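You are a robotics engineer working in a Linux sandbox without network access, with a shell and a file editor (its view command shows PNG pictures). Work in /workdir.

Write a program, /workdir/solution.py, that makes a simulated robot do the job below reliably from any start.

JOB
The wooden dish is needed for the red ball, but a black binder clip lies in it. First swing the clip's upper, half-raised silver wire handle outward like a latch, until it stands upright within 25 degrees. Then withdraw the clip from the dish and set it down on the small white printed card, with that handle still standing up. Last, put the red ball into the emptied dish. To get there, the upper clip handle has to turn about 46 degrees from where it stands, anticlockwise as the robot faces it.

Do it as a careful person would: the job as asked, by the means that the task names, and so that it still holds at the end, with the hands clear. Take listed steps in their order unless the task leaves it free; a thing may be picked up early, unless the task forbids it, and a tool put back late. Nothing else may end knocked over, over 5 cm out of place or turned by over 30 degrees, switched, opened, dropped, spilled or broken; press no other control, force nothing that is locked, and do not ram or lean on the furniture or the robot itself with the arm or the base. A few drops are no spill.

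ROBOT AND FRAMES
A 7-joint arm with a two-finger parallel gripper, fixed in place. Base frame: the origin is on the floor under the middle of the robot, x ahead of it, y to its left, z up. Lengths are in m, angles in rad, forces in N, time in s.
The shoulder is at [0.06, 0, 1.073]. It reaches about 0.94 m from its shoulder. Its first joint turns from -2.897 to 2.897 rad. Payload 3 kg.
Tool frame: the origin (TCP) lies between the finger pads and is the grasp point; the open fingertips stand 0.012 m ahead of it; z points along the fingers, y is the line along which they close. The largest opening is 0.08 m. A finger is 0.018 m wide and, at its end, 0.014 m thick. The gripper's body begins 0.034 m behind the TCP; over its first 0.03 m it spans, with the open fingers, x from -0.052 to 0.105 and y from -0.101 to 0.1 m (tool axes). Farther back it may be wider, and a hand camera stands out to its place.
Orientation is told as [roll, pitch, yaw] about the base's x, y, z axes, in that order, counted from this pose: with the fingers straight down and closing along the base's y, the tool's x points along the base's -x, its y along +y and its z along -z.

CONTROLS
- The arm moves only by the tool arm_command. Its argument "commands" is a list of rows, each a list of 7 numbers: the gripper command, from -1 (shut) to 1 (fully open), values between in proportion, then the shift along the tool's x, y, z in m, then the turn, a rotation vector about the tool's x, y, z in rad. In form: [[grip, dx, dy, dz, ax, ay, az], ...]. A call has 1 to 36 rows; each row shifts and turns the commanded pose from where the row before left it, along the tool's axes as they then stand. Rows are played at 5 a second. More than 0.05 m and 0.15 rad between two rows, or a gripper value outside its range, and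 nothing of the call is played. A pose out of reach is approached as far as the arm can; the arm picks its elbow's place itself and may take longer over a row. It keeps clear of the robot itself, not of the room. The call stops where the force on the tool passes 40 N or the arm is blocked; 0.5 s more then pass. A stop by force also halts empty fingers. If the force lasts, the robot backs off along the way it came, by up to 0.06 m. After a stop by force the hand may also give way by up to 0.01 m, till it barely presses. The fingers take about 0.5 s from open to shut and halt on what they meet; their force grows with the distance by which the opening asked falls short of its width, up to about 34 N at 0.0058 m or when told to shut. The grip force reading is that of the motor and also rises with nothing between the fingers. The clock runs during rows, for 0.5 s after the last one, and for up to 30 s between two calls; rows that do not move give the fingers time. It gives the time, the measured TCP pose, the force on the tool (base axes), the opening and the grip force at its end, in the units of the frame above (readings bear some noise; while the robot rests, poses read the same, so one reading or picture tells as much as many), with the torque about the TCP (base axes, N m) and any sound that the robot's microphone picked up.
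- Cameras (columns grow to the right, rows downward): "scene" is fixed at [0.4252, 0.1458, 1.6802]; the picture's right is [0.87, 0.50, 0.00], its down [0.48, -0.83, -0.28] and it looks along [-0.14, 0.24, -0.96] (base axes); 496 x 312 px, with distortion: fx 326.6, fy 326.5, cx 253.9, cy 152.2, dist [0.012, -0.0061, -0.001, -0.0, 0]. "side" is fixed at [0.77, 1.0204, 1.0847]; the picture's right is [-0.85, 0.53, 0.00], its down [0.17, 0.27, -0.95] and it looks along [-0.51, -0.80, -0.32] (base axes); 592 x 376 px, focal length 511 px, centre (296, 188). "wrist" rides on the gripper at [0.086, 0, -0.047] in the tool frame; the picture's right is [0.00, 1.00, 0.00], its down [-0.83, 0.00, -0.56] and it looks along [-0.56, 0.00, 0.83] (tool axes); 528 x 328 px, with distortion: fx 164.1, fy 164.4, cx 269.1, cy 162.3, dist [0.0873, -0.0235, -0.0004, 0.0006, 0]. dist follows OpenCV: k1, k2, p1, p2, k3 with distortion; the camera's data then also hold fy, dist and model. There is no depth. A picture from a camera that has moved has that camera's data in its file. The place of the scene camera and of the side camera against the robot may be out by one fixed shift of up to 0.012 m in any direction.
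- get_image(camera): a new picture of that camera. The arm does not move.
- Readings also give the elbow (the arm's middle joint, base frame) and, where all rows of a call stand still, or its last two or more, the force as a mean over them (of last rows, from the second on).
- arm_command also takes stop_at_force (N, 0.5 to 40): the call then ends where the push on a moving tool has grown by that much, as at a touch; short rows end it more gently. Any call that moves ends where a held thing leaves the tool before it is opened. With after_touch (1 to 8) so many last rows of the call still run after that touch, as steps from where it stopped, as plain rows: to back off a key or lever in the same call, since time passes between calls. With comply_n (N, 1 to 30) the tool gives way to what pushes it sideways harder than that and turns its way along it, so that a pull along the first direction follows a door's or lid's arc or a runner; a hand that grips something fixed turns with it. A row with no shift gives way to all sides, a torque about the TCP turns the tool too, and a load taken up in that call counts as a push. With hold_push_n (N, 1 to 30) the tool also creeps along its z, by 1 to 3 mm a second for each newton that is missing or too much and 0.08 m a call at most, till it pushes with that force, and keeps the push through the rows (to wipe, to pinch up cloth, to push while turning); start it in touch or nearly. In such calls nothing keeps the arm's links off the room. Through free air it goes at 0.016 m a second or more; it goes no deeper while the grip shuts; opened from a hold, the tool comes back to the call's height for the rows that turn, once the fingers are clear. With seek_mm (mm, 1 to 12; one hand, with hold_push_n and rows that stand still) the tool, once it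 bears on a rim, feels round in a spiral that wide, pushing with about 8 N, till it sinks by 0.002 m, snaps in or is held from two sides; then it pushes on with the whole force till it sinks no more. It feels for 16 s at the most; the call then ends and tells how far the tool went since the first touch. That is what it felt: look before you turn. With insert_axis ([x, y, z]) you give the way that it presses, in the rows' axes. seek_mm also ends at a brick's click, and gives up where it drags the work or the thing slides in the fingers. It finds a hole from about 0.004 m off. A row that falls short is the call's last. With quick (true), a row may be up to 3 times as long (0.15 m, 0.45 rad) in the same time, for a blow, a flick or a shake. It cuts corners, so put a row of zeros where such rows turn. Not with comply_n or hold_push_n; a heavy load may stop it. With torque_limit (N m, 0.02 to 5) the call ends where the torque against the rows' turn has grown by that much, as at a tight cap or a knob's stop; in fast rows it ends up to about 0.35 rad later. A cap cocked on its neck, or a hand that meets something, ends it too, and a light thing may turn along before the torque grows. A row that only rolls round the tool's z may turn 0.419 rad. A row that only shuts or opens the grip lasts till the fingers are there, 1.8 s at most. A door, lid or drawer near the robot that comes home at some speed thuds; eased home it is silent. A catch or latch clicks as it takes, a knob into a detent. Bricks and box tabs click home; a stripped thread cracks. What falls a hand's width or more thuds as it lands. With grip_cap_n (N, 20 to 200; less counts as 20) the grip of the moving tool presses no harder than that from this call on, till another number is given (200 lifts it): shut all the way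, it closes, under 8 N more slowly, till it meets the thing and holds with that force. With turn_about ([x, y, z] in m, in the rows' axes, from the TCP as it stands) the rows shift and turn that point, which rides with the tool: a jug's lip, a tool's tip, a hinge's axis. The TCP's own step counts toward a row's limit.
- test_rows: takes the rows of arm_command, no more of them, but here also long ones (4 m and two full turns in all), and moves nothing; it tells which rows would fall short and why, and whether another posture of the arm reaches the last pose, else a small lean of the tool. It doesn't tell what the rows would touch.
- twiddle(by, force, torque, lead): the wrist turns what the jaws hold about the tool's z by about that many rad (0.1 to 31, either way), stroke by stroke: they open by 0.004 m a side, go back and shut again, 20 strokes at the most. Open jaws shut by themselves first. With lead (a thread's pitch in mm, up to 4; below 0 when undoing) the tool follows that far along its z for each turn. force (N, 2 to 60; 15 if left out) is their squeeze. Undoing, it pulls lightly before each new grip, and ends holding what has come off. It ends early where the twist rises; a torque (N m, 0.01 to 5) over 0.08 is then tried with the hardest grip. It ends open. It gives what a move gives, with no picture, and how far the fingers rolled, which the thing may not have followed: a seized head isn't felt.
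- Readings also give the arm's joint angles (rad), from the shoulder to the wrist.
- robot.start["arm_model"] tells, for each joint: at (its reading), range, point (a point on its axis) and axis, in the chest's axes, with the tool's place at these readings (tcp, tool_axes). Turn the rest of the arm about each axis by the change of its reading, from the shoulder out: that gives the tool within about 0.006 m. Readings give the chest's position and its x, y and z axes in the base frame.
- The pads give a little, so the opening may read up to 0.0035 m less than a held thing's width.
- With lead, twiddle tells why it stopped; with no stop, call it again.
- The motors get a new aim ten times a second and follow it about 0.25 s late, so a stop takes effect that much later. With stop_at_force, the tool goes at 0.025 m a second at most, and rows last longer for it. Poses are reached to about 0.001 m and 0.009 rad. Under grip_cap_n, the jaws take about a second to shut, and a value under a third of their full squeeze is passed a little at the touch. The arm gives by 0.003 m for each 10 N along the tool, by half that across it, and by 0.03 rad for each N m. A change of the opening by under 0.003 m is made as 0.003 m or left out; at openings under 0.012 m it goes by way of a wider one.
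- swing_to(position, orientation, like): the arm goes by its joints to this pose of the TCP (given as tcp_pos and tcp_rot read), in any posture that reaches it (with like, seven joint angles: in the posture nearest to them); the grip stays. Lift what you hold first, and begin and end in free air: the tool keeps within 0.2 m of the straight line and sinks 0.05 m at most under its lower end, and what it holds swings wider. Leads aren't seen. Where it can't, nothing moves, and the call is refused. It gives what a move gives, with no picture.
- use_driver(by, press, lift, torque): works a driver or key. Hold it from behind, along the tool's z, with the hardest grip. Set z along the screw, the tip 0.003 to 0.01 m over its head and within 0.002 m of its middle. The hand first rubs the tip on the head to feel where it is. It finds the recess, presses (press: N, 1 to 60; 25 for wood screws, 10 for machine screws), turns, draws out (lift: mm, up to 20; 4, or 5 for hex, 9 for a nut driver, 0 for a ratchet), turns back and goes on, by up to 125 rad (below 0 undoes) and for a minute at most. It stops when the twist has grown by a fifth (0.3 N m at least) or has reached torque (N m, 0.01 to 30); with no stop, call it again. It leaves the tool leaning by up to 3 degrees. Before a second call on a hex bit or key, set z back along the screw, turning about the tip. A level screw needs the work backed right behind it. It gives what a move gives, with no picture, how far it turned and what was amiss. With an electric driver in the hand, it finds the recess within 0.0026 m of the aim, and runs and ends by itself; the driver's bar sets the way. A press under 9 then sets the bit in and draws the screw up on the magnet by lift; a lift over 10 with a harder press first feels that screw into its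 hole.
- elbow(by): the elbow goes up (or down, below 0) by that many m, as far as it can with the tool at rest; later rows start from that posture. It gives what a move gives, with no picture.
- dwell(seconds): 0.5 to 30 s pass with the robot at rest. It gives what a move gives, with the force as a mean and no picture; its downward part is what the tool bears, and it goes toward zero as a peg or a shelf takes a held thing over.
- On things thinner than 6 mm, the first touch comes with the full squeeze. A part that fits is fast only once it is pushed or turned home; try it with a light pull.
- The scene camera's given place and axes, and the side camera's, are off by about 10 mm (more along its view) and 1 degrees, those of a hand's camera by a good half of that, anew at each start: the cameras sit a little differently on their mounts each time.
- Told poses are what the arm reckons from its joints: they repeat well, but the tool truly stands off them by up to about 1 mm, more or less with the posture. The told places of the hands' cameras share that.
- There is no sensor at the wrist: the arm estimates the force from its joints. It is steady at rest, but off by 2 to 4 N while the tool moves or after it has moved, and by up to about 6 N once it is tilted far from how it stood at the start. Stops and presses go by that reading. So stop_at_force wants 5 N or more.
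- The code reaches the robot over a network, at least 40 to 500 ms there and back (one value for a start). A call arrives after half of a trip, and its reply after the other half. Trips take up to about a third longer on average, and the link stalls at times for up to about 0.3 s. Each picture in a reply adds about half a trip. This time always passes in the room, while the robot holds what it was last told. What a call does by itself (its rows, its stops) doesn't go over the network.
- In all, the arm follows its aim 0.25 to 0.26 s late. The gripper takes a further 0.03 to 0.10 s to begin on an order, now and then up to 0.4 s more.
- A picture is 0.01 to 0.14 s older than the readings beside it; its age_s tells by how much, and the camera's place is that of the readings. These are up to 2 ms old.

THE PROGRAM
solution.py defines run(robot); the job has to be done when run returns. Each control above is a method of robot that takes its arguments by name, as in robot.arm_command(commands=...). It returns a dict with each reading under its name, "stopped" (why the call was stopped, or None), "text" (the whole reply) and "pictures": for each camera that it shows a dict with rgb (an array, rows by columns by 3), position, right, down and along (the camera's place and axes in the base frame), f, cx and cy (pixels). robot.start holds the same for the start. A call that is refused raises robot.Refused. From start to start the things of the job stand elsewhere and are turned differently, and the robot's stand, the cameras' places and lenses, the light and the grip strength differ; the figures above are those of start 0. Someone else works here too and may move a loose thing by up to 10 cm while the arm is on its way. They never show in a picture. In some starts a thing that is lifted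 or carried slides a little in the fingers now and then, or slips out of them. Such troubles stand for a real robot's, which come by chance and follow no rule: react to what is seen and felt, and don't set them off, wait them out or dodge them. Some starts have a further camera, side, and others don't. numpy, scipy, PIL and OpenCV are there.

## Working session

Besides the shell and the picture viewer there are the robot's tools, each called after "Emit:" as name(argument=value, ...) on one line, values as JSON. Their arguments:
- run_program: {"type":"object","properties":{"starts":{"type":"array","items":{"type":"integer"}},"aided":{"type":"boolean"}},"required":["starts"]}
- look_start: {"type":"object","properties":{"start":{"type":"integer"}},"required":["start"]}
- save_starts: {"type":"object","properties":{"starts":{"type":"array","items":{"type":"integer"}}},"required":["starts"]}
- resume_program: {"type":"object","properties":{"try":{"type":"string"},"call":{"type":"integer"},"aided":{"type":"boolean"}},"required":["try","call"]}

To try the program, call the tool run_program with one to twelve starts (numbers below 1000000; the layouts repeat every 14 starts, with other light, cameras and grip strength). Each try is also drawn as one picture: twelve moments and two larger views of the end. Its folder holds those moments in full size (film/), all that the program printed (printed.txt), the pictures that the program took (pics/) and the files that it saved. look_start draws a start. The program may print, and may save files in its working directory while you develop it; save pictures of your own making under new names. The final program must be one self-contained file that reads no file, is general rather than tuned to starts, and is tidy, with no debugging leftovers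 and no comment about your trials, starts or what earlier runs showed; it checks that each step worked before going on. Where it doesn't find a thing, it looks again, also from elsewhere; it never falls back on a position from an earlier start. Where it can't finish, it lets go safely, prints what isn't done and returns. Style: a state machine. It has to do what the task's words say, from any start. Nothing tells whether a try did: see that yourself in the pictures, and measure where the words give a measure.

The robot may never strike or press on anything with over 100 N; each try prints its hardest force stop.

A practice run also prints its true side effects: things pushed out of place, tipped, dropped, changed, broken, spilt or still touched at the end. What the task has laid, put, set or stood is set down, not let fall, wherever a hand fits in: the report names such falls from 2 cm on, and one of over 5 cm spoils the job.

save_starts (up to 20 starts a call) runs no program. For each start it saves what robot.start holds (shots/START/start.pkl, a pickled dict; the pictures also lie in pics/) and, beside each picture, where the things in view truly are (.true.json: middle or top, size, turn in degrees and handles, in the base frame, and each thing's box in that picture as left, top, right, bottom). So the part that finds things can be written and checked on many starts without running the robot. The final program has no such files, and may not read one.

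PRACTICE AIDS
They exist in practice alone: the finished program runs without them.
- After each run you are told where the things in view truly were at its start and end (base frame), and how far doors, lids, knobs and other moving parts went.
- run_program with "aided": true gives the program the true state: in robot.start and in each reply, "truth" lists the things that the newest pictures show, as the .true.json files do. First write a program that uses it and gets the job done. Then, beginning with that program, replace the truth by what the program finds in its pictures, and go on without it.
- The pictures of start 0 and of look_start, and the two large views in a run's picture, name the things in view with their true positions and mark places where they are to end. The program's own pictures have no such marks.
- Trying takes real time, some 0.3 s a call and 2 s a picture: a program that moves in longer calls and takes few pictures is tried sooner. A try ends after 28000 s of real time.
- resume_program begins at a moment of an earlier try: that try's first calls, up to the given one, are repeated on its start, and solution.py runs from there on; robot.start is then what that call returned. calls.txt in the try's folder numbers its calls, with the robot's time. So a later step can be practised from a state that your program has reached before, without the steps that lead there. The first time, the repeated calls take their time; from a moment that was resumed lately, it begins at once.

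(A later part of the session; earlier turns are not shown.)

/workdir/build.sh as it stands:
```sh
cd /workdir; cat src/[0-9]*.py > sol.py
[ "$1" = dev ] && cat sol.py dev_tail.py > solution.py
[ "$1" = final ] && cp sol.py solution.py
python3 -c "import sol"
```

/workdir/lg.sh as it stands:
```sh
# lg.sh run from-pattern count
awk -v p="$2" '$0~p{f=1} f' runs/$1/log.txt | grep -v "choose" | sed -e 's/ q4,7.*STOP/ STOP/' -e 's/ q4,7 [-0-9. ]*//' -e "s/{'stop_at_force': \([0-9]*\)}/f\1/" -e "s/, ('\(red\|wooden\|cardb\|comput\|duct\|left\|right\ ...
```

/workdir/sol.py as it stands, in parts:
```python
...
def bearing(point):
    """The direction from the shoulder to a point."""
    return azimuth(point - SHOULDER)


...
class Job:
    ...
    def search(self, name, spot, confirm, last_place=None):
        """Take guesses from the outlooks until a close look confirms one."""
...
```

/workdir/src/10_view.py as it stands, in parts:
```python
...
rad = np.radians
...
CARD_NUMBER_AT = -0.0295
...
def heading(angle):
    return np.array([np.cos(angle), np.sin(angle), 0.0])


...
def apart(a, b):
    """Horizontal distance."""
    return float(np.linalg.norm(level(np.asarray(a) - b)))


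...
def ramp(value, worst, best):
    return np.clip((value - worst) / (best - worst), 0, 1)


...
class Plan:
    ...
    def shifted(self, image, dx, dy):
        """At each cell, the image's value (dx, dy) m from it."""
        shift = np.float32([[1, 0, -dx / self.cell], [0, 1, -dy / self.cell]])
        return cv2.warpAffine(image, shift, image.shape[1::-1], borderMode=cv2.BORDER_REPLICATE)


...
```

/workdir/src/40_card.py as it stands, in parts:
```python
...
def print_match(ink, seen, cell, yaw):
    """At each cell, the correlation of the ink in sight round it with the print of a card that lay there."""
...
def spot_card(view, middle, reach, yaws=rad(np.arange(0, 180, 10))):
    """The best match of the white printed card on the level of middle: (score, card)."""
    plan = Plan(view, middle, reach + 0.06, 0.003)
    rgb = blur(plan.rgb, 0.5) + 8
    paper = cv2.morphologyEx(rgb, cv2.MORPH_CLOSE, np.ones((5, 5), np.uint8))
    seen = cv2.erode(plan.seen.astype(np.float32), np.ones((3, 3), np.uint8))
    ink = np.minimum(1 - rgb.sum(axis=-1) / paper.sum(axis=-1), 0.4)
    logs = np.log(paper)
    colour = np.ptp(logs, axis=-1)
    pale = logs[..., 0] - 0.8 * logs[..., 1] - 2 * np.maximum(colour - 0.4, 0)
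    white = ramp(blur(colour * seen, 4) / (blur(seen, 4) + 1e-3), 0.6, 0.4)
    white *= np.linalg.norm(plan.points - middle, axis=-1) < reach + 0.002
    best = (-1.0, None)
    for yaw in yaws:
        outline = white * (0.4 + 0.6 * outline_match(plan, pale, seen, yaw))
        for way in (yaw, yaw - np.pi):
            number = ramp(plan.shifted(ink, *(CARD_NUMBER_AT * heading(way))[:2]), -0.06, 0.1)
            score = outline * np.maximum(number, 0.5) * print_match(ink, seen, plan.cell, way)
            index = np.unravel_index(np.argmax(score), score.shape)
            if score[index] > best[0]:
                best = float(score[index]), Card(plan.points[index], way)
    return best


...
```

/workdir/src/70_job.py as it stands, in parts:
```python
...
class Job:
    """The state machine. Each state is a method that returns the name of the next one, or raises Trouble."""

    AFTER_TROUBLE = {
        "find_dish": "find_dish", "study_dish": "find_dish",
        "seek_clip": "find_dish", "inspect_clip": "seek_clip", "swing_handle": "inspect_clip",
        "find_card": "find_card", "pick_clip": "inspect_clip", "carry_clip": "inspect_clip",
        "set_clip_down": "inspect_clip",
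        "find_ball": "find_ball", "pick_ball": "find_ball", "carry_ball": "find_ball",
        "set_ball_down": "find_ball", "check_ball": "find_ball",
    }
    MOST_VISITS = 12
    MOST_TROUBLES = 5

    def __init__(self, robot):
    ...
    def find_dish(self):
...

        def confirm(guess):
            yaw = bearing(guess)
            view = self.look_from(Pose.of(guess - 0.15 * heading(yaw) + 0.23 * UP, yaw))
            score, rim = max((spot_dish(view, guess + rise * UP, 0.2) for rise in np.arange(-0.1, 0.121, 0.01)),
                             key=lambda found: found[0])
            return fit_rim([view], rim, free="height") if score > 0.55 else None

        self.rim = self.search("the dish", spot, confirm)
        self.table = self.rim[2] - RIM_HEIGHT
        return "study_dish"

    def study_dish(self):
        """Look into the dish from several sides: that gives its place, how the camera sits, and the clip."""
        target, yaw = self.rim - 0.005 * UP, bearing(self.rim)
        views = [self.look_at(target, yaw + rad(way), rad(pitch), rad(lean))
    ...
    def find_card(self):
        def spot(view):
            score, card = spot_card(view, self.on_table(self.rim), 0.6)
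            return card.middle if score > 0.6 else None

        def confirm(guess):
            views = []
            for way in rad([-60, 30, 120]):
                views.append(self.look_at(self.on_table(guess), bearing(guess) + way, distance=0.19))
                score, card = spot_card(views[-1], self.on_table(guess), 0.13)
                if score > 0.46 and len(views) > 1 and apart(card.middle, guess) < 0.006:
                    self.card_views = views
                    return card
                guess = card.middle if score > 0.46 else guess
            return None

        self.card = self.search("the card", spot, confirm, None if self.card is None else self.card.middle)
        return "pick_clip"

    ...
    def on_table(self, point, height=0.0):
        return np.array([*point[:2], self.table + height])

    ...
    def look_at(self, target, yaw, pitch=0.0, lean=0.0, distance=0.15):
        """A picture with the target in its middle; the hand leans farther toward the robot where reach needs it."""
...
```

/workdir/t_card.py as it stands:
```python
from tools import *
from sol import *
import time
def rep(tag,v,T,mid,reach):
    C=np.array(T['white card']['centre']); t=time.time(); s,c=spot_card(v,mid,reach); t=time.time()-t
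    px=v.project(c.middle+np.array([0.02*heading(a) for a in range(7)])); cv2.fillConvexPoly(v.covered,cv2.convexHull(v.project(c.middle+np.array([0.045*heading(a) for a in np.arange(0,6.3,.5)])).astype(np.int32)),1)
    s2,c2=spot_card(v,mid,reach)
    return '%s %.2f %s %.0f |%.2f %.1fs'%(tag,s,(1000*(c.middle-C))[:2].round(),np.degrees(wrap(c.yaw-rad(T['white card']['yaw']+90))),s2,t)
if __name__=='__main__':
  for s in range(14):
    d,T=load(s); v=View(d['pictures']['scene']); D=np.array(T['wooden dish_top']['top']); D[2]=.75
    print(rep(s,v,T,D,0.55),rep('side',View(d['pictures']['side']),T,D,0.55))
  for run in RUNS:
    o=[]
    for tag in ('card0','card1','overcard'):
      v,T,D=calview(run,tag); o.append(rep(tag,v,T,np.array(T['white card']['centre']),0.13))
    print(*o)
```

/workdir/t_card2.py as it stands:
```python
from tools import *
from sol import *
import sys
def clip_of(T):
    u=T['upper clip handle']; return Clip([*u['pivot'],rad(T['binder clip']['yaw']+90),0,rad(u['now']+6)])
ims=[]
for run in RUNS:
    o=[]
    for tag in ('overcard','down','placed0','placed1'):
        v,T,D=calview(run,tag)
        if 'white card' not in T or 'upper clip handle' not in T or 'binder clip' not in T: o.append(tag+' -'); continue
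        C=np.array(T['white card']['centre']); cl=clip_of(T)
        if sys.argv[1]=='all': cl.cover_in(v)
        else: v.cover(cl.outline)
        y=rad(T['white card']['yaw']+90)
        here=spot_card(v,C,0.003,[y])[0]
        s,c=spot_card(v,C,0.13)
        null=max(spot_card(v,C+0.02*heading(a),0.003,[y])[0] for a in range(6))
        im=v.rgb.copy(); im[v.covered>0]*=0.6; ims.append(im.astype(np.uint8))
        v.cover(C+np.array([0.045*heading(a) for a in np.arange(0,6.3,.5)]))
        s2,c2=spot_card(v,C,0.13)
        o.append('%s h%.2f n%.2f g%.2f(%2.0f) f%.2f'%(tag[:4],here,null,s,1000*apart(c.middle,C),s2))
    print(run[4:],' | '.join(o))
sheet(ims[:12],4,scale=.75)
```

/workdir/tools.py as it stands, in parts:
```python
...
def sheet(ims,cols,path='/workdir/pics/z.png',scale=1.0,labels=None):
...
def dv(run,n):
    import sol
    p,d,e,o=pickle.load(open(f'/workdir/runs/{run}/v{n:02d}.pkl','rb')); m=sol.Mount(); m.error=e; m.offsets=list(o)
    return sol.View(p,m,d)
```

```bash
cd /workdir && sh lg.sh 009_start15 "STATE pick_clip" 24; echo; sh lg.sh 009_start20 "STATE pick_clip" 22; echo;  sh lg.sh 009_start21 "STATE pick_clip" 26
```

```text
STATE pick_clip t 60.4 table 0.75
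  move 20 {} Pose([0.4859 0.6723 0.8382] yaw -44 lean [ 0. -0.]) gap 0.0342 F [0.2, 0.9, 1.0]
  picture 11 [('upper cl', [0.489, 0.67, 0.757], 87.5, None), ('binder c', [0.48, 0.679, 0.76], -134.0, 0), ('white ca', [0.541, 0.555, 0.75], -52.0, 0), ('binder c', [0.472, 0.687, 0.766], -0.0, None)]
  move 12 f12 Pose([0.487  0.6723 0.7883] yaw -44 lean [ 0. -0.]) gap 0.0342 F [-0.5, 0.2, 1.1]
  move 1 {'grip_cap_n': 20} Pose([0.487  0.6723 0.7882] yaw -44 lean [ 0. -0.]) gap 0.0162 F [-0.5, 0.2, 1.3]
  move 4 f15 Pose([0.4879 0.672  0.8235] yaw -44 lean [0. 0.]) gap 0.0162 F [1.7, 0.1, 0.4]
  picture 12 [('upper cl', [0.49, 0.67, 0.792], 87.7, None), ('binder c', [0.481, 0.679, 0.796], -134.0, 0), ('white ca', [0.541, 0.555, 0.75], -52.0, 0), ('binder c', [0.472, 0.687, 0.802], -0.0, None)]
     held_clip Clip([0.4906 0.6693 0.7911] yaw -43.6 tilt -0.5 handle 95.0 {'body': 0.64, 'lower': 0.52, 'upper': 0.41})
STATE carry_clip t 74.5 table 0.75
  move 36 {} Pose([0.497  0.6499 0.8235] yaw 7 lean [-0.  0.]) gap 0.0 F [0.0, 0.1, -0.7] STOP stopped in row 8: the held thing left the tool; the commanded pose is now the measured one 
  move 1 {} Pose([0.497  0.6499 0.8235] yaw 7 lean [-0.  0.]) gap 0.0338 F [0.1, 0.6, 0.2]
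  move 4 {} Pose([0.4971 0.6496 0.8503] yaw 7 lean [-0.  0.]) gap 0.0338 F [0.4, 1.0, 0.7]
STATE inspect_clip t 83.5 table 0.75
  move 9 {} Pose([0.4983 0.6481 0.8498] yaw 57 lean [ 0. -0.]) gap 0.0338 F [0.1, 1.4, 1.7]
  picture 13 [('upper cl', [0.497, 0.659, 0.757], 88.7, None), ('binder c', [0.486, 0.654, 0.76], -66.0, 0), ('white ca', [0.541, 0.555, 0.75], -52.0, 0), ('binder c', [0.475, 0.649, 0.766], -0.0, None)]
  move 13 {} Pose([0.5003 0.6485 0.8489] yaw 137 lean [-0.  0.]) gap 0.0338 F [0.2, 0.8, 0.8]
  picture 14 [('upper cl', [0.497, 0.659, 0.757], 88.7, None), ('binder c', [0.486, 0.654, 0.76], -66.0, 0), ('white ca', [0.541, 0.555, 0.75], -52.0, 0), ('binder c', [0.475, 0.649, 0.766], -0.0, None)]
     find_clip Clip([0.4963 0.6584 0.7568] yaw 24.6 tilt 0.0 handle 95.1 {'body': 0.57, 'lower': 0.42, 'upper': 0.43})
STATE find_card t 90.7 table 0.75
  move 23 {} Pose([0.5192 0.5613 0.8611] yaw -11 lean [ 0. -0.]) gap 0.0338 F [-0.2, 1.4, 0.3]
  picture 15 [('upper cl', [0.497, 0.659, 0.757], 88.7, None), ('binder c', [0.486, 0.654, 0.76], -66.0, 0), ('white ca', [0.541, 0.555, 0.75], -52.0, 0), ('binder c', [0.475, 0.649, 0.766], -0.0, None)]
     spot_card [0.4985, Card([0.543 0.554 0.75 ] 40)]
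  move 15 {} Pose([0.5394 0.533  0.8592] yaw 79 lean [-0.  0.]) gap 0.0338 F [0.8, 0.8, 1.0]
  picture 16 [('upper cl', [0.497, 0.659, 0.757], 88.7, None), ('binder c', [0.486, 0.654, 0.76], -66.0, 0), ('white ca', [0.541, 0.555, 0.75], -52.0, 0), ('binder c', [0.475, 0.649, 0.766], -0.0, None)]

STATE pick_clip t 50.5 table 0.7498
  move 24 {} Pose([0.3778 0.7091 0.8371] yaw -44 lean [-0.  0.]) gap 0.0342 F [-0.3, 0.0, 0.4]
  picture 11 [('upper cl', [0.382, 0.707, 0.757], 88.5, None), ('binder c', [0.373, 0.715, 0.76], -134.0, 0), ('white ca', [0.266, 0.664, 0.75], -81.0, 0), ('binder c', [0.365, 0.723, 0.766], -0.0, None)]
  move 12 f12 Pose([0.3795 0.7091 0.7874] yaw -43 lean [-0.  0.]) gap 0.0342 F [-0.3, -0.6, 0.7]
  move 1 {'grip_cap_n': 20} Pose([0.3795 0.7092 0.7877] yaw -43 lean [-0.  0.]) gap 0.0162 F [-0.2, -0.6, 0.7]
  move 4 f15 Pose([0.38   0.7094 0.8232] yaw -43 lean [-0.  0.]) gap 0.0046 F [-0.8, -0.4, 0.6] STOP stopped in row 3: the held thing left the tool; the commanded pose is now the measured one 
  move 1 {} Pose([0.38   0.7094 0.8232] yaw -43 lean [-0.  0.]) gap 0.034 F [-0.8, -0.3, 0.5]
  move 4 {} Pose([0.3802 0.7092 0.8501] yaw -43 lean [-0.  0.]) gap 0.034 F [0.9, 0.8, 0.7]
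STATE inspect_clip t 67.7 table 0.7498
  move 9 {} Pose([0.3788 0.7073 0.8498] yaw 6 lean [-0. -0.]) gap 0.034 F [-0.8, 0.7, -0.2]
  picture 12 [('upper cl', [0.387, 0.7, 0.757], 89.5, None), ('binder c', [0.38, 0.71, 0.76], -145.0, 0), ('white ca', [0.266, 0.664, 0.75], -81.0, 0), ('binder c', [0.373, 0.719, 0.766], -0.0, None)]
  move 13 {} Pose([0.3823 0.7055 0.8498] yaw 87 lean [0. 0.]) gap 0.034 F [0.4, 0.1, 1.1]
  picture 13 [('upper cl', [0.387, 0.7, 0.757], 89.5, None), ('binder c', [0.38, 0.71, 0.76], -145.0, 0), ('white ca', [0.266, 0.664, 0.75], -81.0, 0), ('binder c', [0.373, 0.719, 0.766], -0.0, None)]
     find_clip Clip([0.3863 0.7002 0.7562] yaw -55.0 tilt 0.0 handle 96.7 {'body': 0.52, 'lower': 0.7, 'upper': 0.65})
STATE find_card t 73.5 table 0.7498
  move 12 {} Pose([0.2447 0.66   0.8592] yaw 13 lean [ 0. -0.]) gap 0.034 F [-0.2, 1.6, 1.0]
  picture 14 [('upper cl', [0.387, 0.7, 0.757], 89.5, None), ('binder c', [0.38, 0.71, 0.76], -145.0, 0), ('white ca', [0.266, 0.664, 0.75], -81.0, 0), ('binder c', [0.373, 0.719, 0.766], -0.0, None)]
     spot_card [0.766, Card([0.268 0.665 0.75 ] 10)]
  move 15 {} Pose([0.2725 0.6441 0.8596] yaw 103 lean [-0.  0.]) gap 0.034 F [-1.0, 0.9, 0.1]
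  picture 15 [('upper cl', [0.387, 0.7, 0.757], 89.5, None), ('binder c', [0.38, 0.71, 0.76], -145.0, 0), ('white ca', [0.266, 0.664, 0.75], -81.0, 0), ('binder c', [0.373, 0.719, 0.766], -0.0, None)]
     spot_card [0.8379, Card([0.265 0.665 0.75 ] 10)]
STATE pick_clip t 81.0 table 0.7498

STATE pick_clip t 59.2 table 0.7507
  move 24 {} Pose([0.4516 0.6389 0.8392] yaw -40 lean [ 0. -0.]) gap 0.034 F [-1.6, -0.1, 0.6]
  picture 11 [('upper cl', [0.453, 0.637, 0.757], 86.6, None), ('binder c', [0.444, 0.645, 0.76], -130.0, 0), ('white ca', [0.159, 0.354, 0.75], 70.0, 0), ('binder c', [0.435, 0.652, 0.766], -0.0, None)]
  move 12 f12 Pose([0.4519 0.6388 0.7884] yaw -40 lean [ 0. -0.]) gap 0.034 F [-1.3, -0.5, 0.5]
  move 1 {'grip_cap_n': 20} Pose([0.4519 0.6388 0.7883] yaw -40 lean [ 0. -0.]) gap 0.0162 F [-1.3, -0.5, 0.5]
  move 4 f15 Pose([0.4521 0.6387 0.8244] yaw -40 lean [ 0. -0.]) gap 0.0162 F [-0.5, 0.4, -0.7]
  picture 12 [('upper cl', [0.454, 0.637, 0.793], 87.2, None), ('binder c', [0.444, 0.645, 0.797], -130.0, 0), ('white ca', [0.159, 0.354, 0.75], 70.0, 0), ('binder c', [0.435, 0.652, 0.803], -0.0, None)]
     held_clip Clip([0.4547 0.6374 0.7929] yaw -39.7 tilt 1.4 handle 92.8 {'body': 0.73, 'lower': 0.43, 'upper': 0.54})
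STATE carry_clip t 73.6 table 0.7507
  move 27 {} Pose([0.1649 0.3552 0.825 ] yaw -20 lean [0. 0.]) gap 0.016 F [-0.7, 0.2, 0.8]
  picture 13 [('upper cl', [0.168, 0.355, 0.794], 86.8, None), ('binder c', [0.156, 0.358, 0.797], -101.0, 2), ('white ca', [0.159, 0.354, 0.75], 70.0, 0), ('binder c', [0.144, 0.36, 0.803], -0.0, None)]
     held_clip Clip([0.1683 0.3537 0.7938] yaw -15.3 tilt -1.8 handle 95.9 {'body': 0.73, 'lower': 0.54, 'upper': 0.46})
  picture 14 [('upper cl', [0.168, 0.355, 0.794], 86.8, None), ('binder c', [0.156, 0.357, 0.797], -101.0, 2), ('white ca', [0.159, 0.354, 0.75], 70.0, 0), ('binder c', [0.144, 0.359, 0.803], -0.0, None)]
     spot_card [0.6434, Card([0.157 0.354 0.751] 160)]
     spot_card [0.6434, Card([0.157 0.354 0.751] 160)]
STATE set_clip_down t 80.8 table 0.7507
  move 3 f12 Pose([0.1648 0.3554 0.8017] yaw -20 lean [0. 0.]) gap 0.016 F [-1.8, -0.6, 1.4]
  picture 15 [('upper cl', [0.168, 0.355, 0.771], 86.7, None), ('binder c', [0.155, 0.357, 0.774], -101.0, 2), ('white ca', [0.159, 0.354, 0.75], 70.0, 0), ('binder c', [0.144, 0.359, 0.78], -0.0, None)]
     held_clip Clip([0.1679 0.3536 0.771 ] yaw -15.5 tilt -2.0 handle 96.2 {'body': 0.71, 'lower': 0.54, 'upper': 0.46})
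  move 13 f6 Pose([0.1646 0.3549 0.7856] yaw -20 lean [0. 0.]) gap 0.016 F [-1.0, 0.7, 0.5]
  move 1 {} Pose([0.1646 0.3549 0.7856] yaw -20 lean [0. 0.]) gap 0.034 F [-1.0, 0.8, 0.6]
  move 10 f15 Pose([0.1646 0.3549 0.8248] yaw -20 lean [0. 0.]) gap 0.034 F [-0.1, 0.1, -0.3]
STATE inspect_clip t 91.9 table 0.7507
  move 10 {} Pose([0.1643 0.3528 0.8513] yaw 30 lean [0. 0.]) gap 0.034 F [-1.6, -0.3, 0.3]
  picture 16 [('upper cl', [0.167, 0.355, 0.753], 86.5, None), ('binder c', [0.155, 0.357, 0.757], -101.0, 0), ('white ca', [0.159, 0.354, 0.75], 70.0, 0), ('binder c', [0.144, 0.359, 0.763], -0.0, None)]
  move 13 {} Pose([0.1682 0.3518 0.8498] yaw 110 lean [-0. -0.]) gap 0.034 F [-1.1, -0.4, -1.1]
```

```bash
cd /workdir && cat > summ.py <<'EOF'
import sys,glob,re
for d in sorted(glob.glob('runs/%s*'%sys.argv[1]),key=lambda d:int(d.split('start')[1])):
    L=open(d+'/log.txt').read().split('\n'); st=''; o=[]
    for l in L:
        if l.startswith('STATE'): st=l.split()[1]; o.append('\n   ' if 0 else '|'+''.join(w[0] for w in st.split('_')).upper())
        m=re.search(r'spot_card \[([-0-9.]+)',l)
        if m: o.append('c%.0f'%(100*float(m[1])))
        m=re.search(r"find_clip.*'body': ([0-9.]+), 'lower': ([0-9.]+), 'upper': ([0-9.]+)",l)
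        if m: o.append('k%.0f/%.0f/%.0f'%tuple(100*float(x) for x in m.groups()))
        m=re.search(r'spot_balls \[\[([-0-9.]+)',l)
        if m: o.append('b%.0f'%(100*float(m[1])))
        if 'fit_rim None' in l: o.append('RIMNONE')
        if 'STOP' in l: o.append('STOP')
    print(d.split('start')[1],' '.join(o))
EOF
python3 summ.py 009; sh lg.sh 009_start21 "STATE find_dish" 32
```

```text
14 |FD |SD k62/68/50 |SH |IC k55/69/57 |FC c90 c83 c82 |PC |CC c54 c54 |SCD |IC k71/79/78 c57 c52 c57 c52 |FB b95 b96 |PB b100 |CB |SBD |CB b100 |IC k70/79/80 c54 c58 c54 c58
15 |FD |SD k49/46/41 |SH |IC k48/54/41 |FC c89 c65 c72 |PC |CC STOP |IC k57/42/43 |FC c50 c69 |PC |CC c51 c51 |SCD |IC k75/72/61 c62 c41 c62 c41 |FB b100 b100 |PB b100 |CB |SBD |CB b84 |IC k73/72/61 c33 c65 c41 c65
16 |FD |SD k53/62/46 |SH |IC k53/68/55 |FC c86 c80 c80 |PC |CC c56 c56 |SCD |IC k65/70/68 c57 c55 c57 c55 |FB b100 b85 |PB b88 |CB |SBD |CB b98 |IC k66/70/67 c54 c53 c54 c53
17 |FD |SD k55/49/32 |SH |IC k48/53/30 |FC c85 c82 c84 |PC |CC c58 c64 |SCD |IC k63/66/51 c50 c39 c50 c39 |FB b73 b86 |PB b83 |CB |SBD |CB b90 |IC k65/66/53 c49 c39 c49 c39
18 |FD |SD k50/61/53 |SH |IC k53/69/61 |FC c88 c74 c79 |PC |CC c50 c59 |SCD |IC k66/68/67 c61 c61 c61 c61 |FB b100 b100 |PB b100 |CB |SBD |CB b97 |IC k67/70/66 c62 c59 c62 c59
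19 |FD |SD k44/49/34 |SH |IC k42/49/34 |FC c87 c80 c81 |PC |CC c54 c54 |SCD |IC k63/51/41 c67 c66 c67 c66 |FB b97 b100 |PB b100 |CB |SBD |CB b95 |IC k62/50/45 c68 c67 c68 c67
20 |FD |SD k52/63/53 |SH |IC k54/70/65 |FC c88 c77 c83 |PC STOP |IC k52/70/65 |FC c77 c84 |PC |CC c60 c60 |SCD |IC k71/77/72 c29 c61 c29 c61 |FB b100 b100 |PB b100 |CB |SBD |CB b100 |IC k69/75/74 c44 c61 c44 c61
21 |FD |SD k53/60/46 |SH |IC k51/64/54 |FC c89 c86 c86 |PC |CC c64 c64 |SCD |IC k63/80/65 c45 c40 c45 c40 |FB b72 b88 |PB b91 |CB |SBD |CB b100 |IC k67/82/68 c46 c39 c46 c39
22 |FD |SD k48/53/38 |SH |IC k48/58/53 |FC c83 c84 c87 |PC |CC STOP |IC k15/30/24 |SC k59/44/39 |IC k58/72/64 c88 c8 c88 c21 |FC c84 c87 |PC |CC c53 c56 |SCD |IC k61/50/55 c62 c64 c62 c64 |FB b100 b98 |PB b100 |CB |SBD |CB b100 |IC k62/53/55 c63 c63 c63 c63
23 |FD |SD k55/64/47 |SH |IC k56/71/53 |FC c77 c76 c79 |PC |CC c75 c75 |SCD |IC k68/68/67 c48 c46 c48 c49 |FB b100 b98 |PB b100 |CB |SBD |CB b100 |IC k68/69/65 c45 c50 c47 c52
25 |FD |SD k47/61/43 |SH |IC k49/67/56 |FC c87 c79 c80 |PC |CC c51 c51 |SCD |IC k62/63/61 c56 c54 c56 c54 |FB b98 b96 |PB b100 |CB |SBD |CB b100 |IC k60/65/55 c51 c54 c51 c54
26 |FD |SD k54/58/45 |SH |IC k54/57/48 |FC c87 c86 c85 |PC |CC c40 c41 |SCD |IC k62/51/55 c33 c23 c33 c41 |FB b100 b96 |PB b100 |CB |SBD |CB b92 |IC k62/53/56 c31 c25 c33 c40
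STATE find_dish t 0.0 table None
  move 10 {} Pose([0.3818 0.5077 0.9903] yaw 58 lean [0. 0.]) gap 0.0799 F [-1.3, 0.3, -0.8]
  picture 1 [('upper cl', [0.454, 0.635, 0.757], 44.3, None), ('binder c', [0.445, 0.644, 0.76], -135.0, 0), ('white ca', [0.159, 0.354, 0.75], 70.0, 0), ('binder c', [0.437, 0.652, 0.766], -0.0, None)]
     fit_rim [0.4577 0.6302 0.7699]
STATE study_dish t 3.8 table 0.7424
  move 18 {} Pose([0.425  0.6244 0.8424] yaw 148 lean [  2. -25.]) gap 0.0799 F [-3.3, -0.4, 0.3]
  picture 2 [('upper cl', [0.454, 0.635, 0.757], 44.3, None), ('binder c', [0.445, 0.644, 0.76], -135.0, 0), ('white ca', [0.159, 0.354, 0.75], 70.0, 0), ('binder c', [0.437, 0.652, 0.766], -0.0, None)]
  move 18 {} Pose([0.446  0.611  0.8418] yaw 58 lean [13. -8.]) gap 0.0799 F [-1.9, 1.6, -0.2]
  picture 3 [('upper cl', [0.454, 0.635, 0.757], 44.3, None), ('binder c', [0.445, 0.644, 0.76], -135.0, 0), ('white ca', [0.159, 0.354, 0.75], 70.0, 0), ('binder c', [0.437, 0.652, 0.766], -0.0, None)]
  move 14 {} Pose([0.4407 0.6069 0.8429] yaw -22 lean [ 17. -11.]) gap 0.0799 F [-1.7, -0.6, -0.9]
  picture 4 [('upper cl', [0.454, 0.635, 0.757], 44.3, None), ('binder c', [0.445, 0.644, 0.76], -135.0, 0), ('white ca', [0.159, 0.354, 0.75], 70.0, 0), ('binder c', [0.437, 0.652, 0.766], -0.0, None)]
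  move 7 {} Pose([0.4781 0.604  0.8431] yaw -32 lean [20. 17.]) gap 0.0799 F [0.0, 1.1, 0.0]
  picture 5 [('upper cl', [0.454, 0.635, 0.757], 44.3, None), ('binder c', [0.445, 0.644, 0.76], -135.0, 0), ('white ca', [0.159, 0.354, 0.75], 70.0, 0), ('binder c', [0.437, 0.652, 0.766], -0.0, None)]
     fit_rim [0.4602 0.6298 0.7782]
     find_clip Clip([0.4542 0.6355 0.7577] yaw -44.9 tilt 0.0 handle 51.6 {'body': 0.53, 'lower': 0.6, 'upper': 0.46})
STATE swing_handle t 21.9 table 0.7507
  move 1 {} Pose([0.4779 0.6041 0.8429] yaw -32 lean [20. 17.]) gap 0.0337 F [-0.1, 1.1, 0.0]
  move 7 {} Pose([0.489  0.6012 0.8228] yaw -45 lean [25. 25.]) gap 0.0337 F [-0.6, -1.3, 0.1]
  picture 6 [('upper cl', [0.454, 0.635, 0.757], 44.3, None), ('binder c', [0.445, 0.644, 0.76], -135.0, 0), ('white ca', [0.159, 0.354, 0.75], 70.0, 0), ('binder c', [0.437, 0.652, 0.766], -0.0, None)]
  move 12 f12 Pose([0.468  0.6219 0.7806] yaw -45 lean [25. 25.]) gap 0.0337 F [-0.9, -0.3, 1.5]
  move 1 {'grip_cap_n': 20} Pose([0.4681 0.6218 0.7807] yaw -45 lean [25. 25.]) gap 0.0162 F [-0.9, -0.3, 1.5]
  move 12 f18 Pose([0.452  0.6379 0.7875] yaw -45 lean [-7. -6.]) gap 0.016 F [-0.8, -0.5, 1.3]
  move 1 {} Pose([0.452  0.6379 0.788 ] yaw -45 lean [-7. -6.]) gap 0.034 F [-1.8, -0.1, 0.6]
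  move 10 f15 Pose([0.4517 0.6379 0.8285] yaw -45 lean [-6. -6.]) gap 0.034 F [-2.3, -0.8, -0.6]
STATE inspect_clip t 39.6 table 0.7507
  move 11 {} Pose([0.4523 0.6358 0.8511] yaw 5 lean [ 0. -0.]) gap 0.034 F [-0.6, -0.4, 0.7]
  picture 7 [('upper cl', [0.453, 0.637, 0.757], 86.6, None), ('binder c', [0.444, 0.645, 0.76], -130.0, 0), ('white ca', [0.159, 0.354, 0.75], 70.0, 0), ('binder c', [0.435, 0.652, 0.766], -0.0, None)]
  move 13 {} Pose([0.4543 0.6331 0.8509] yaw 85 lean [0. 0.]) gap 0.034 F [-1.2, -0.2, 0.5]
  picture 8 [('upper cl', [0.453, 0.637, 0.757], 86.6, None), ('binder c', [0.444, 0.645, 0.76], -130.0, 0), ('white ca', [0.159, 0.354, 0.75], 70.0, 0), ('binder c', [0.435, 0.652, 0.766], -0.0, None)]
     find_clip Clip([0.4536 0.637  0.7575] yaw -40.2 tilt 0.0 handle 94.1 {'body': 0.51, 'lower': 0.64, 'upper': 0.54})
STATE find_card t 47.1 table 0.7507
     spot_card [0.8901, Card([0.157 0.354 0.751] 160)]
```

```bash
cd /workdir && grep -n "picture\|spot_card\|STATE" runs/009_start26/log.txt | cut -c1-80 | sed -n '14,36p'; cat > t.py <<'EOF'
from tools import *
from sol import *
ims=[]
for run,ns in (('009_start26',(10,14,16,17)),('009_start15',(15,16,20,22))):
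  for n in ns:
    v=dv(run,n); ims.append(v.rgb.astype(np.uint8))
sheet(ims,3,scale=.9)
EOF
python3 t.py
```

```text
39:     spot_card [0.8672, Card([0.075 0.437 0.75 ] -180)]
42:  picture 9 [('upper cl', [0.382, 0.636, 0.757], 85.8, None), ('binder c', [0
43:     spot_card [0.8557, Card([0.048 0.419 0.75 ] -180)]
46:  picture 10 [('upper cl', [0.382, 0.636, 0.757], 85.8, None), ('binder c', [
47:     spot_card [0.8541, Card([0.048 0.419 0.75 ] -180)]
48:STATE pick_clip t 52.0 table 0.75
51:  picture 11 [('upper cl', [0.382, 0.636, 0.757], 85.8, None), ('binder c', [
55:  picture 12 [('upper cl', [0.382, 0.635, 0.793], 85.9, None), ('binder c', [
57:STATE carry_clip t 65.4 table 0.75
60:  picture 13 [('upper cl', [0.054, 0.42, 0.794], 85.6, None), ('binder c', [0
62:  picture 14 [('upper cl', [0.054, 0.42, 0.794], 85.6, None), ('binder c', [0
63:     spot_card [0.4012, Card([0.048 0.419 0.75 ] -180)]
64:     spot_card [0.4052, Card([0.048 0.416 0.75 ] 170)]
65:STATE set_clip_down t 71.6 table 0.75
67:  picture 15 [('upper cl', [0.055, 0.419, 0.771], 85.5, None), ('binder c', [
72:STATE inspect_clip t 81.4 table 0.75
75:  picture 16 [('upper cl', [0.055, 0.419, 0.753], 85.8, None), ('binder c', [
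78:  picture 17 [('upper cl', [0.055, 0.419, 0.753], 85.8, None), ('binder c', [
80:     spot_card [0.3329, Card([0.048 0.419 0.75 ] -180)]
81:     spot_card [0.233, Card([0.048 0.419 0.75 ] -180)]
82:     spot_card [0.3329, Card([0.048 0.419 0.75 ] -180)]
83:     spot_card [0.4115, Card([0.003 0.434 0.75 ] 140)]
84:STATE find_ball t 87.7 table 0.75
```

View /workdir/pics/z.png

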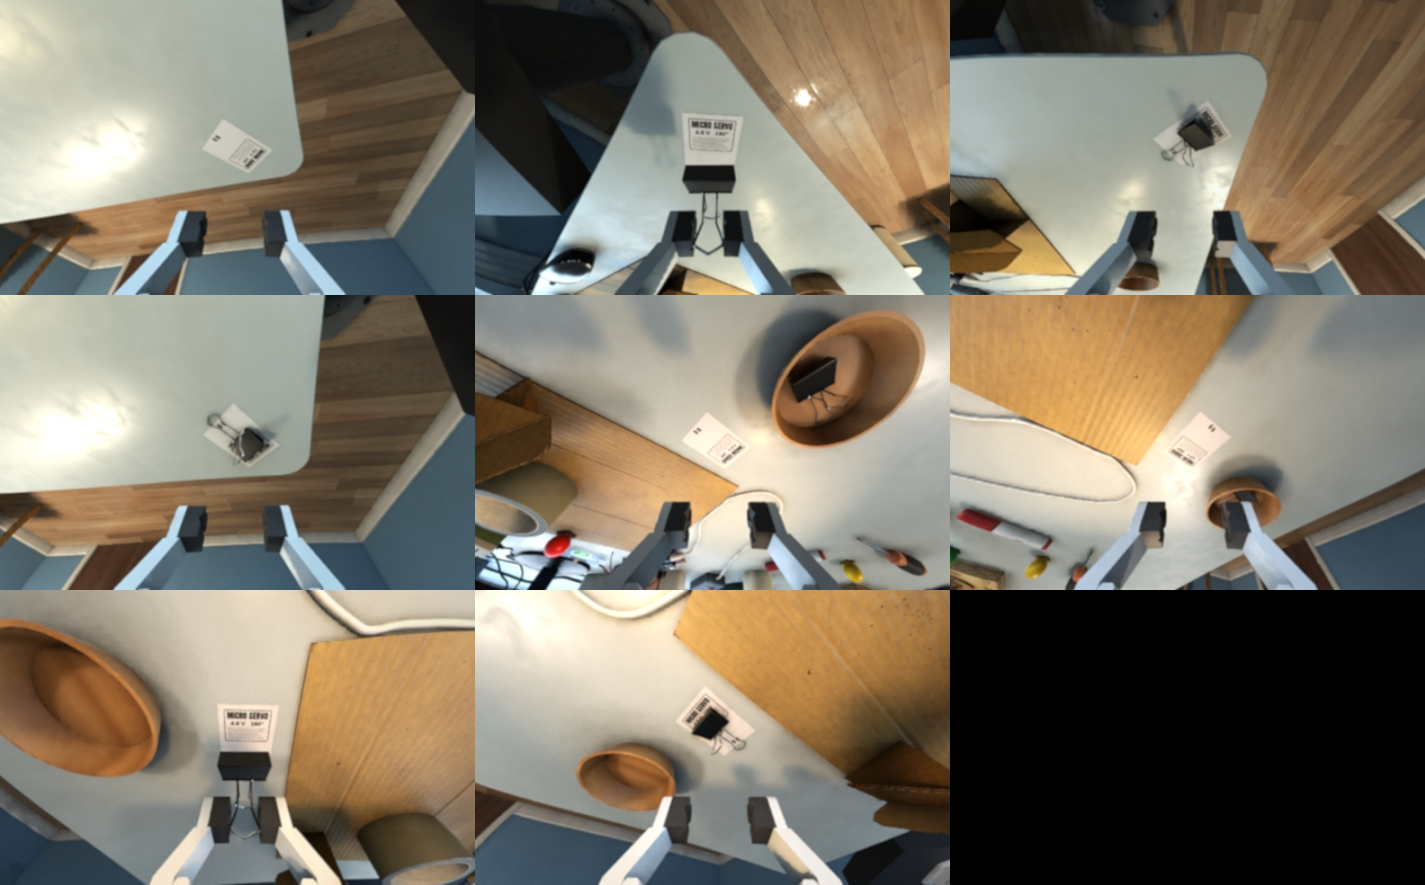

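```bash
cd /workdir && python3 - <<'EOF'
p='src/40_card.py'; s=open(p).read()
s=s.replace('''    best = (-1.0, None)
    for yaw in yaws:
        outline = white''','''    inked = np.where(seen > 0, np.maximum(ramp(ink, -0.06, 0.1), 0.5), 0.85).astype(np.float32)
    best = (-1.0, None)
    for yaw in yaws:
        outline = white''')
s=s.replace('''            number = ramp(plan.shifted(ink, *(CARD_NUMBER_AT * heading(way))[:2]), -0.06, 0.1)
            score = outline * np.maximum(number, 0.5) * print_match(ink, seen, plan.cell, way)
''','''            number = plan.shifted(inked, *(CARD_NUMBER_AT * heading(way))[:2])
            score = outline * number * print_match(ink, seen, plan.cell, way)
''')
open(p,'w').write(s)
p='src/70_job.py'; s=open(p).read()
a=s.index('''        def confirm(guess):
            views = []'''); b=s.index('        self.card = self.search(')
s=s[:a]+'''        def confirm(guess):
            views, sightings = [], []
            for way in rad([-60, 30, 120, -15]):
                views.append(self.look_at(self.on_table(guess), bearing(guess) + way, distance=0.19))
                score, card = spot_card(views[-1], self.on_table(guess), 0.14)
                if score > 0.42:
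                    if any(apart(card.middle, place) < 0.006 and score + other > 1.05 for other, place in sightings):
                        self.card_views = views
                        return card
                    sightings.append((score, card.middle))
                    guess = card.middle if score > 0.6 else guess
            return None

'''+s[b:]
s=s.replace('"pick_clip": "inspect_clip", "carry_clip": "inspect_clip"','"pick_clip": "inspect_clip", "carry_clip": "seek_clip"')
open(p,'w').write(s)
EOF
sh build.sh dev; python3 t_card2.py body | cut -c1-170; python3 t_card.py | cut -c1-150
```

```text
start1 over h0.60 n0.09 g0.58( 0) f0.32 | down h0.28 n0.08 g0.32(63) f0.36 | plac h0.56 n0.09 g0.54( 0) f0.33 | plac h0.36 n0.08 g0.33( 0) f0.43
start12 over h0.64 n0.15 g0.67( 3) f0.34 | down h0.20 n0.06 g0.35(62) f0.35 | plac h0.47 n0.26 g0.47( 0) f0.36 | plac h0.46 n0.21 g0.47( 0) f0.36
start2 over h0.57 n0.08 g0.57( 0) f0.27 | down h0.23 n0.09 g0.35(41) f0.31 | plac h0.52 n0.11 g0.52( 0) f0.29 | plac h0.58 n0.13 g0.58( 0) f0.27
start3 over h0.79 n0.16 g0.79( 0) f0.12 | down h0.46 n0.13 g0.44( 0) f0.21 | plac h0.60 n0.12 g0.59( 0) f0.22 | plac h0.45 n0.23 g0.44( 4) f0.23
start4 over h0.82 n0.08 g0.80( 0) f0.23 | down h0.38 n0.09 g0.38( 0) f0.26 | plac h0.61 n0.11 g0.60( 0) f0.25 | plac h0.40 n0.15 g0.37( 0) f0.26
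start5 over h0.66 n0.16 g0.68( 3) f0.24 | down h0.31 n0.09 g0.30( 3) f0.17 | plac h0.53 n0.11 g0.52( 0) f0.27 | plac h0.31 n0.07 g0.27( 6) f0.25
start6 over h0.71 n0.10 g0.70( 0) f0.40 | down h0.22 n0.16 g0.26(12) f0.36 | plac h0.45 n0.13 g0.44( 0) f0.35 | plac h0.47 n0.13 g0.46( 3) f0.34
start7 over h0.71 n0.20 g0.71( 0) f0.27 | down h0.31 n0.14 g0.34(28) f0.27 | plac h0.59 n0.15 g0.59( 0) f0.31 | plac h0.56 n0.23 g0.56( 0) f0.29
start8 over h0.81 n0.09 g0.82( 0) f0.29 | down h0.45 n0.09 g0.44( 0) f0.21 | plac h0.64 n0.11 g0.63( 0) f0.18 | plac h0.45 n0.10 g0.43( 0) f0.24
start9 over h0.77 n0.12 g0.76( 0) f0.31 | down h0.41 n0.07 g0.38(31) f0.35 | plac h0.54 n0.08 g0.51( 0) f0.31 | plac h0.40 n0.15 g0.40( 0) f0.25
start10 over h0.69 n0.19 g0.69( 0) f0.35 | down h0.40 n0.16 g0.39( 3) f0.36 | plac h0.48 n0.23 g0.48( 0) f0.34 | plac h0.53 n0.13 g0.53( 0) f0.20
start11 over h0.56 n0.10 g0.57( 0) f0.24 | down h0.17 n0.05 g0.48(105) f0.48 | plac h0.51 n0.13 g0.50( 0) f0.30 | plac h0.49 n0.14 g0.52( 0) f0.27
0 0.85 [-8.  1.] -1 |0.48 2.3s side 0.81 [10. 28.] -1 |0.41 2.2s
1 0.87 [-19.   8.] 2 |0.40 2.2s side 0.65 [-13.   8.] 2 |0.42 2.1s
2 0.85 [ 4. 16.] 0 |0.40 2.2s side 0.84 [-8.  7.] 0 |0.41 2.0s
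3 0.85 [ 21. -15.] 2 |0.35 2.2s side 0.86 [18. 15.] 2 |0.43 2.2s
4 0.86 [-15.  -9.] -2 |0.40 2.1s side 0.64 [27. 21.] -2 |0.44 2.0s
5 0.82 [ 22. -22.] 3 |0.33 2.1s side 0.86 [13. 14.] 3 |0.42 2.1s
6 0.88 [15. -0.] 1 |0.38 2.1s side 0.85 [15.  3.] 1 |0.46 2.1s
7 0.86 [10.  2.] 0 |0.39 2.0s side 0.89 [-14.  -4.] 0 |0.40 2.0s
8 0.87 [13.  2.] -2 |0.46 2.1s side 0.86 [1. 2.] -2 |0.40 2.1s
9 0.83 [-5. 14.] -4 |0.42 2.0s side 0.75 [-8. 11.] -4 |0.43 2.1s
10 0.88 [ 2. 21.] 1 |0.39 2.1s side 0.86 [ 5. 15.] 1 |0.41 2.1s
11 0.83 [-16.  -1.] -4 |0.45 2.1s side 0.78 [-1.  5.] 6 |0.43 2.0s
12 0.83 [  9. -12.] 3 |0.34 2.1s side 0.88 [12.  3.] 3 |0.36 2.0s
13 0.84 [31. -3.] 0 |0.44 1.9s side 0.86 [ 4. -0.] 0 |0.47 1.9s
card0 0.63 [0. 3.] 2 |0.40 0.3s card1 0.51 [0. 0.] 2 |0.34 0.3s overcard 0.27 [ 24. -48.] 82 |0.57 0.3s
card0 0.83 [0. 3.] 3 |0.30 0.3s card1 0.81 [0. 0.] 3 |0.36 0.3s overcard 0.44 [0. 3.] 3 |0.34 0.3s
card0 0.78 [0. 0.] 0 |0.29 0.3s card1 0.84 [0. 0.] 0 |0.33 0.3s overcard 0.55 [0. 0.] 0 |0.27 0.3s
card0 0.74 [0. 0.] 2 |0.25 0.3s card1 0.83 [0. 0.] 2 |0.17 0.3s overcard 0.42 [0. 0.] 2 |0.14 0.3s
card0 0.76 [0. 0.] -2 |0.24 0.3s card1 0.79 [0. 0.] -2 |0.21 0.3s overcard 0.49 [-3.  0.] -2 |0.23 0.3s
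card0 0.73 [3. 0.] 3 |0.24 0.3s card1 0.76 [0. 0.] 3 |0.21 0.3s overcard 0.32 [-3.  0.] 3 |0.24 0.3s
card0 0.73 [0. 0.] 1 |0.33 0.3s card1 0.74 [0. 0.] 1 |0.36 0.3s overcard 0.40 [0. 0.] 1 |0.39 0.3s
card0 0.74 [0. 3.] 0 |0.29 0.3s card1 0.84 [0. 0.] 0 |0.32 0.3s overcard 0.45 [0. 3.] 0 |0.27 0.3s
card0 0.73 [0. 0.] -2 |0.28 0.3s card1 0.82 [0. 0.] -2 |0.22 0.3s overcard 0.52 [0. 0.] -2 |0.29 0.3s
card0 0.70 [-3.  0.] 6 |0.29 0.3s card1 0.72 [-3.  0.] 6 |0.35 0.3s overcard 0.57 [-3.  0.] -4 |0.30 0.3s
card0 0.86 [0. 0.] 1 |0.29 0.3s card1 0.82 [0. 0.] 1 |0.39 0.3s overcard 0.43 [0. 3.] -169 |0.35 0.3s
card0 0.71 [0. 0.] 6 |0.32 0.3s card1 0.68 [0. 0.] -4 |0.24 0.3s overcard 0.34 [3. 0.] 6 |0.24 0.3s
```

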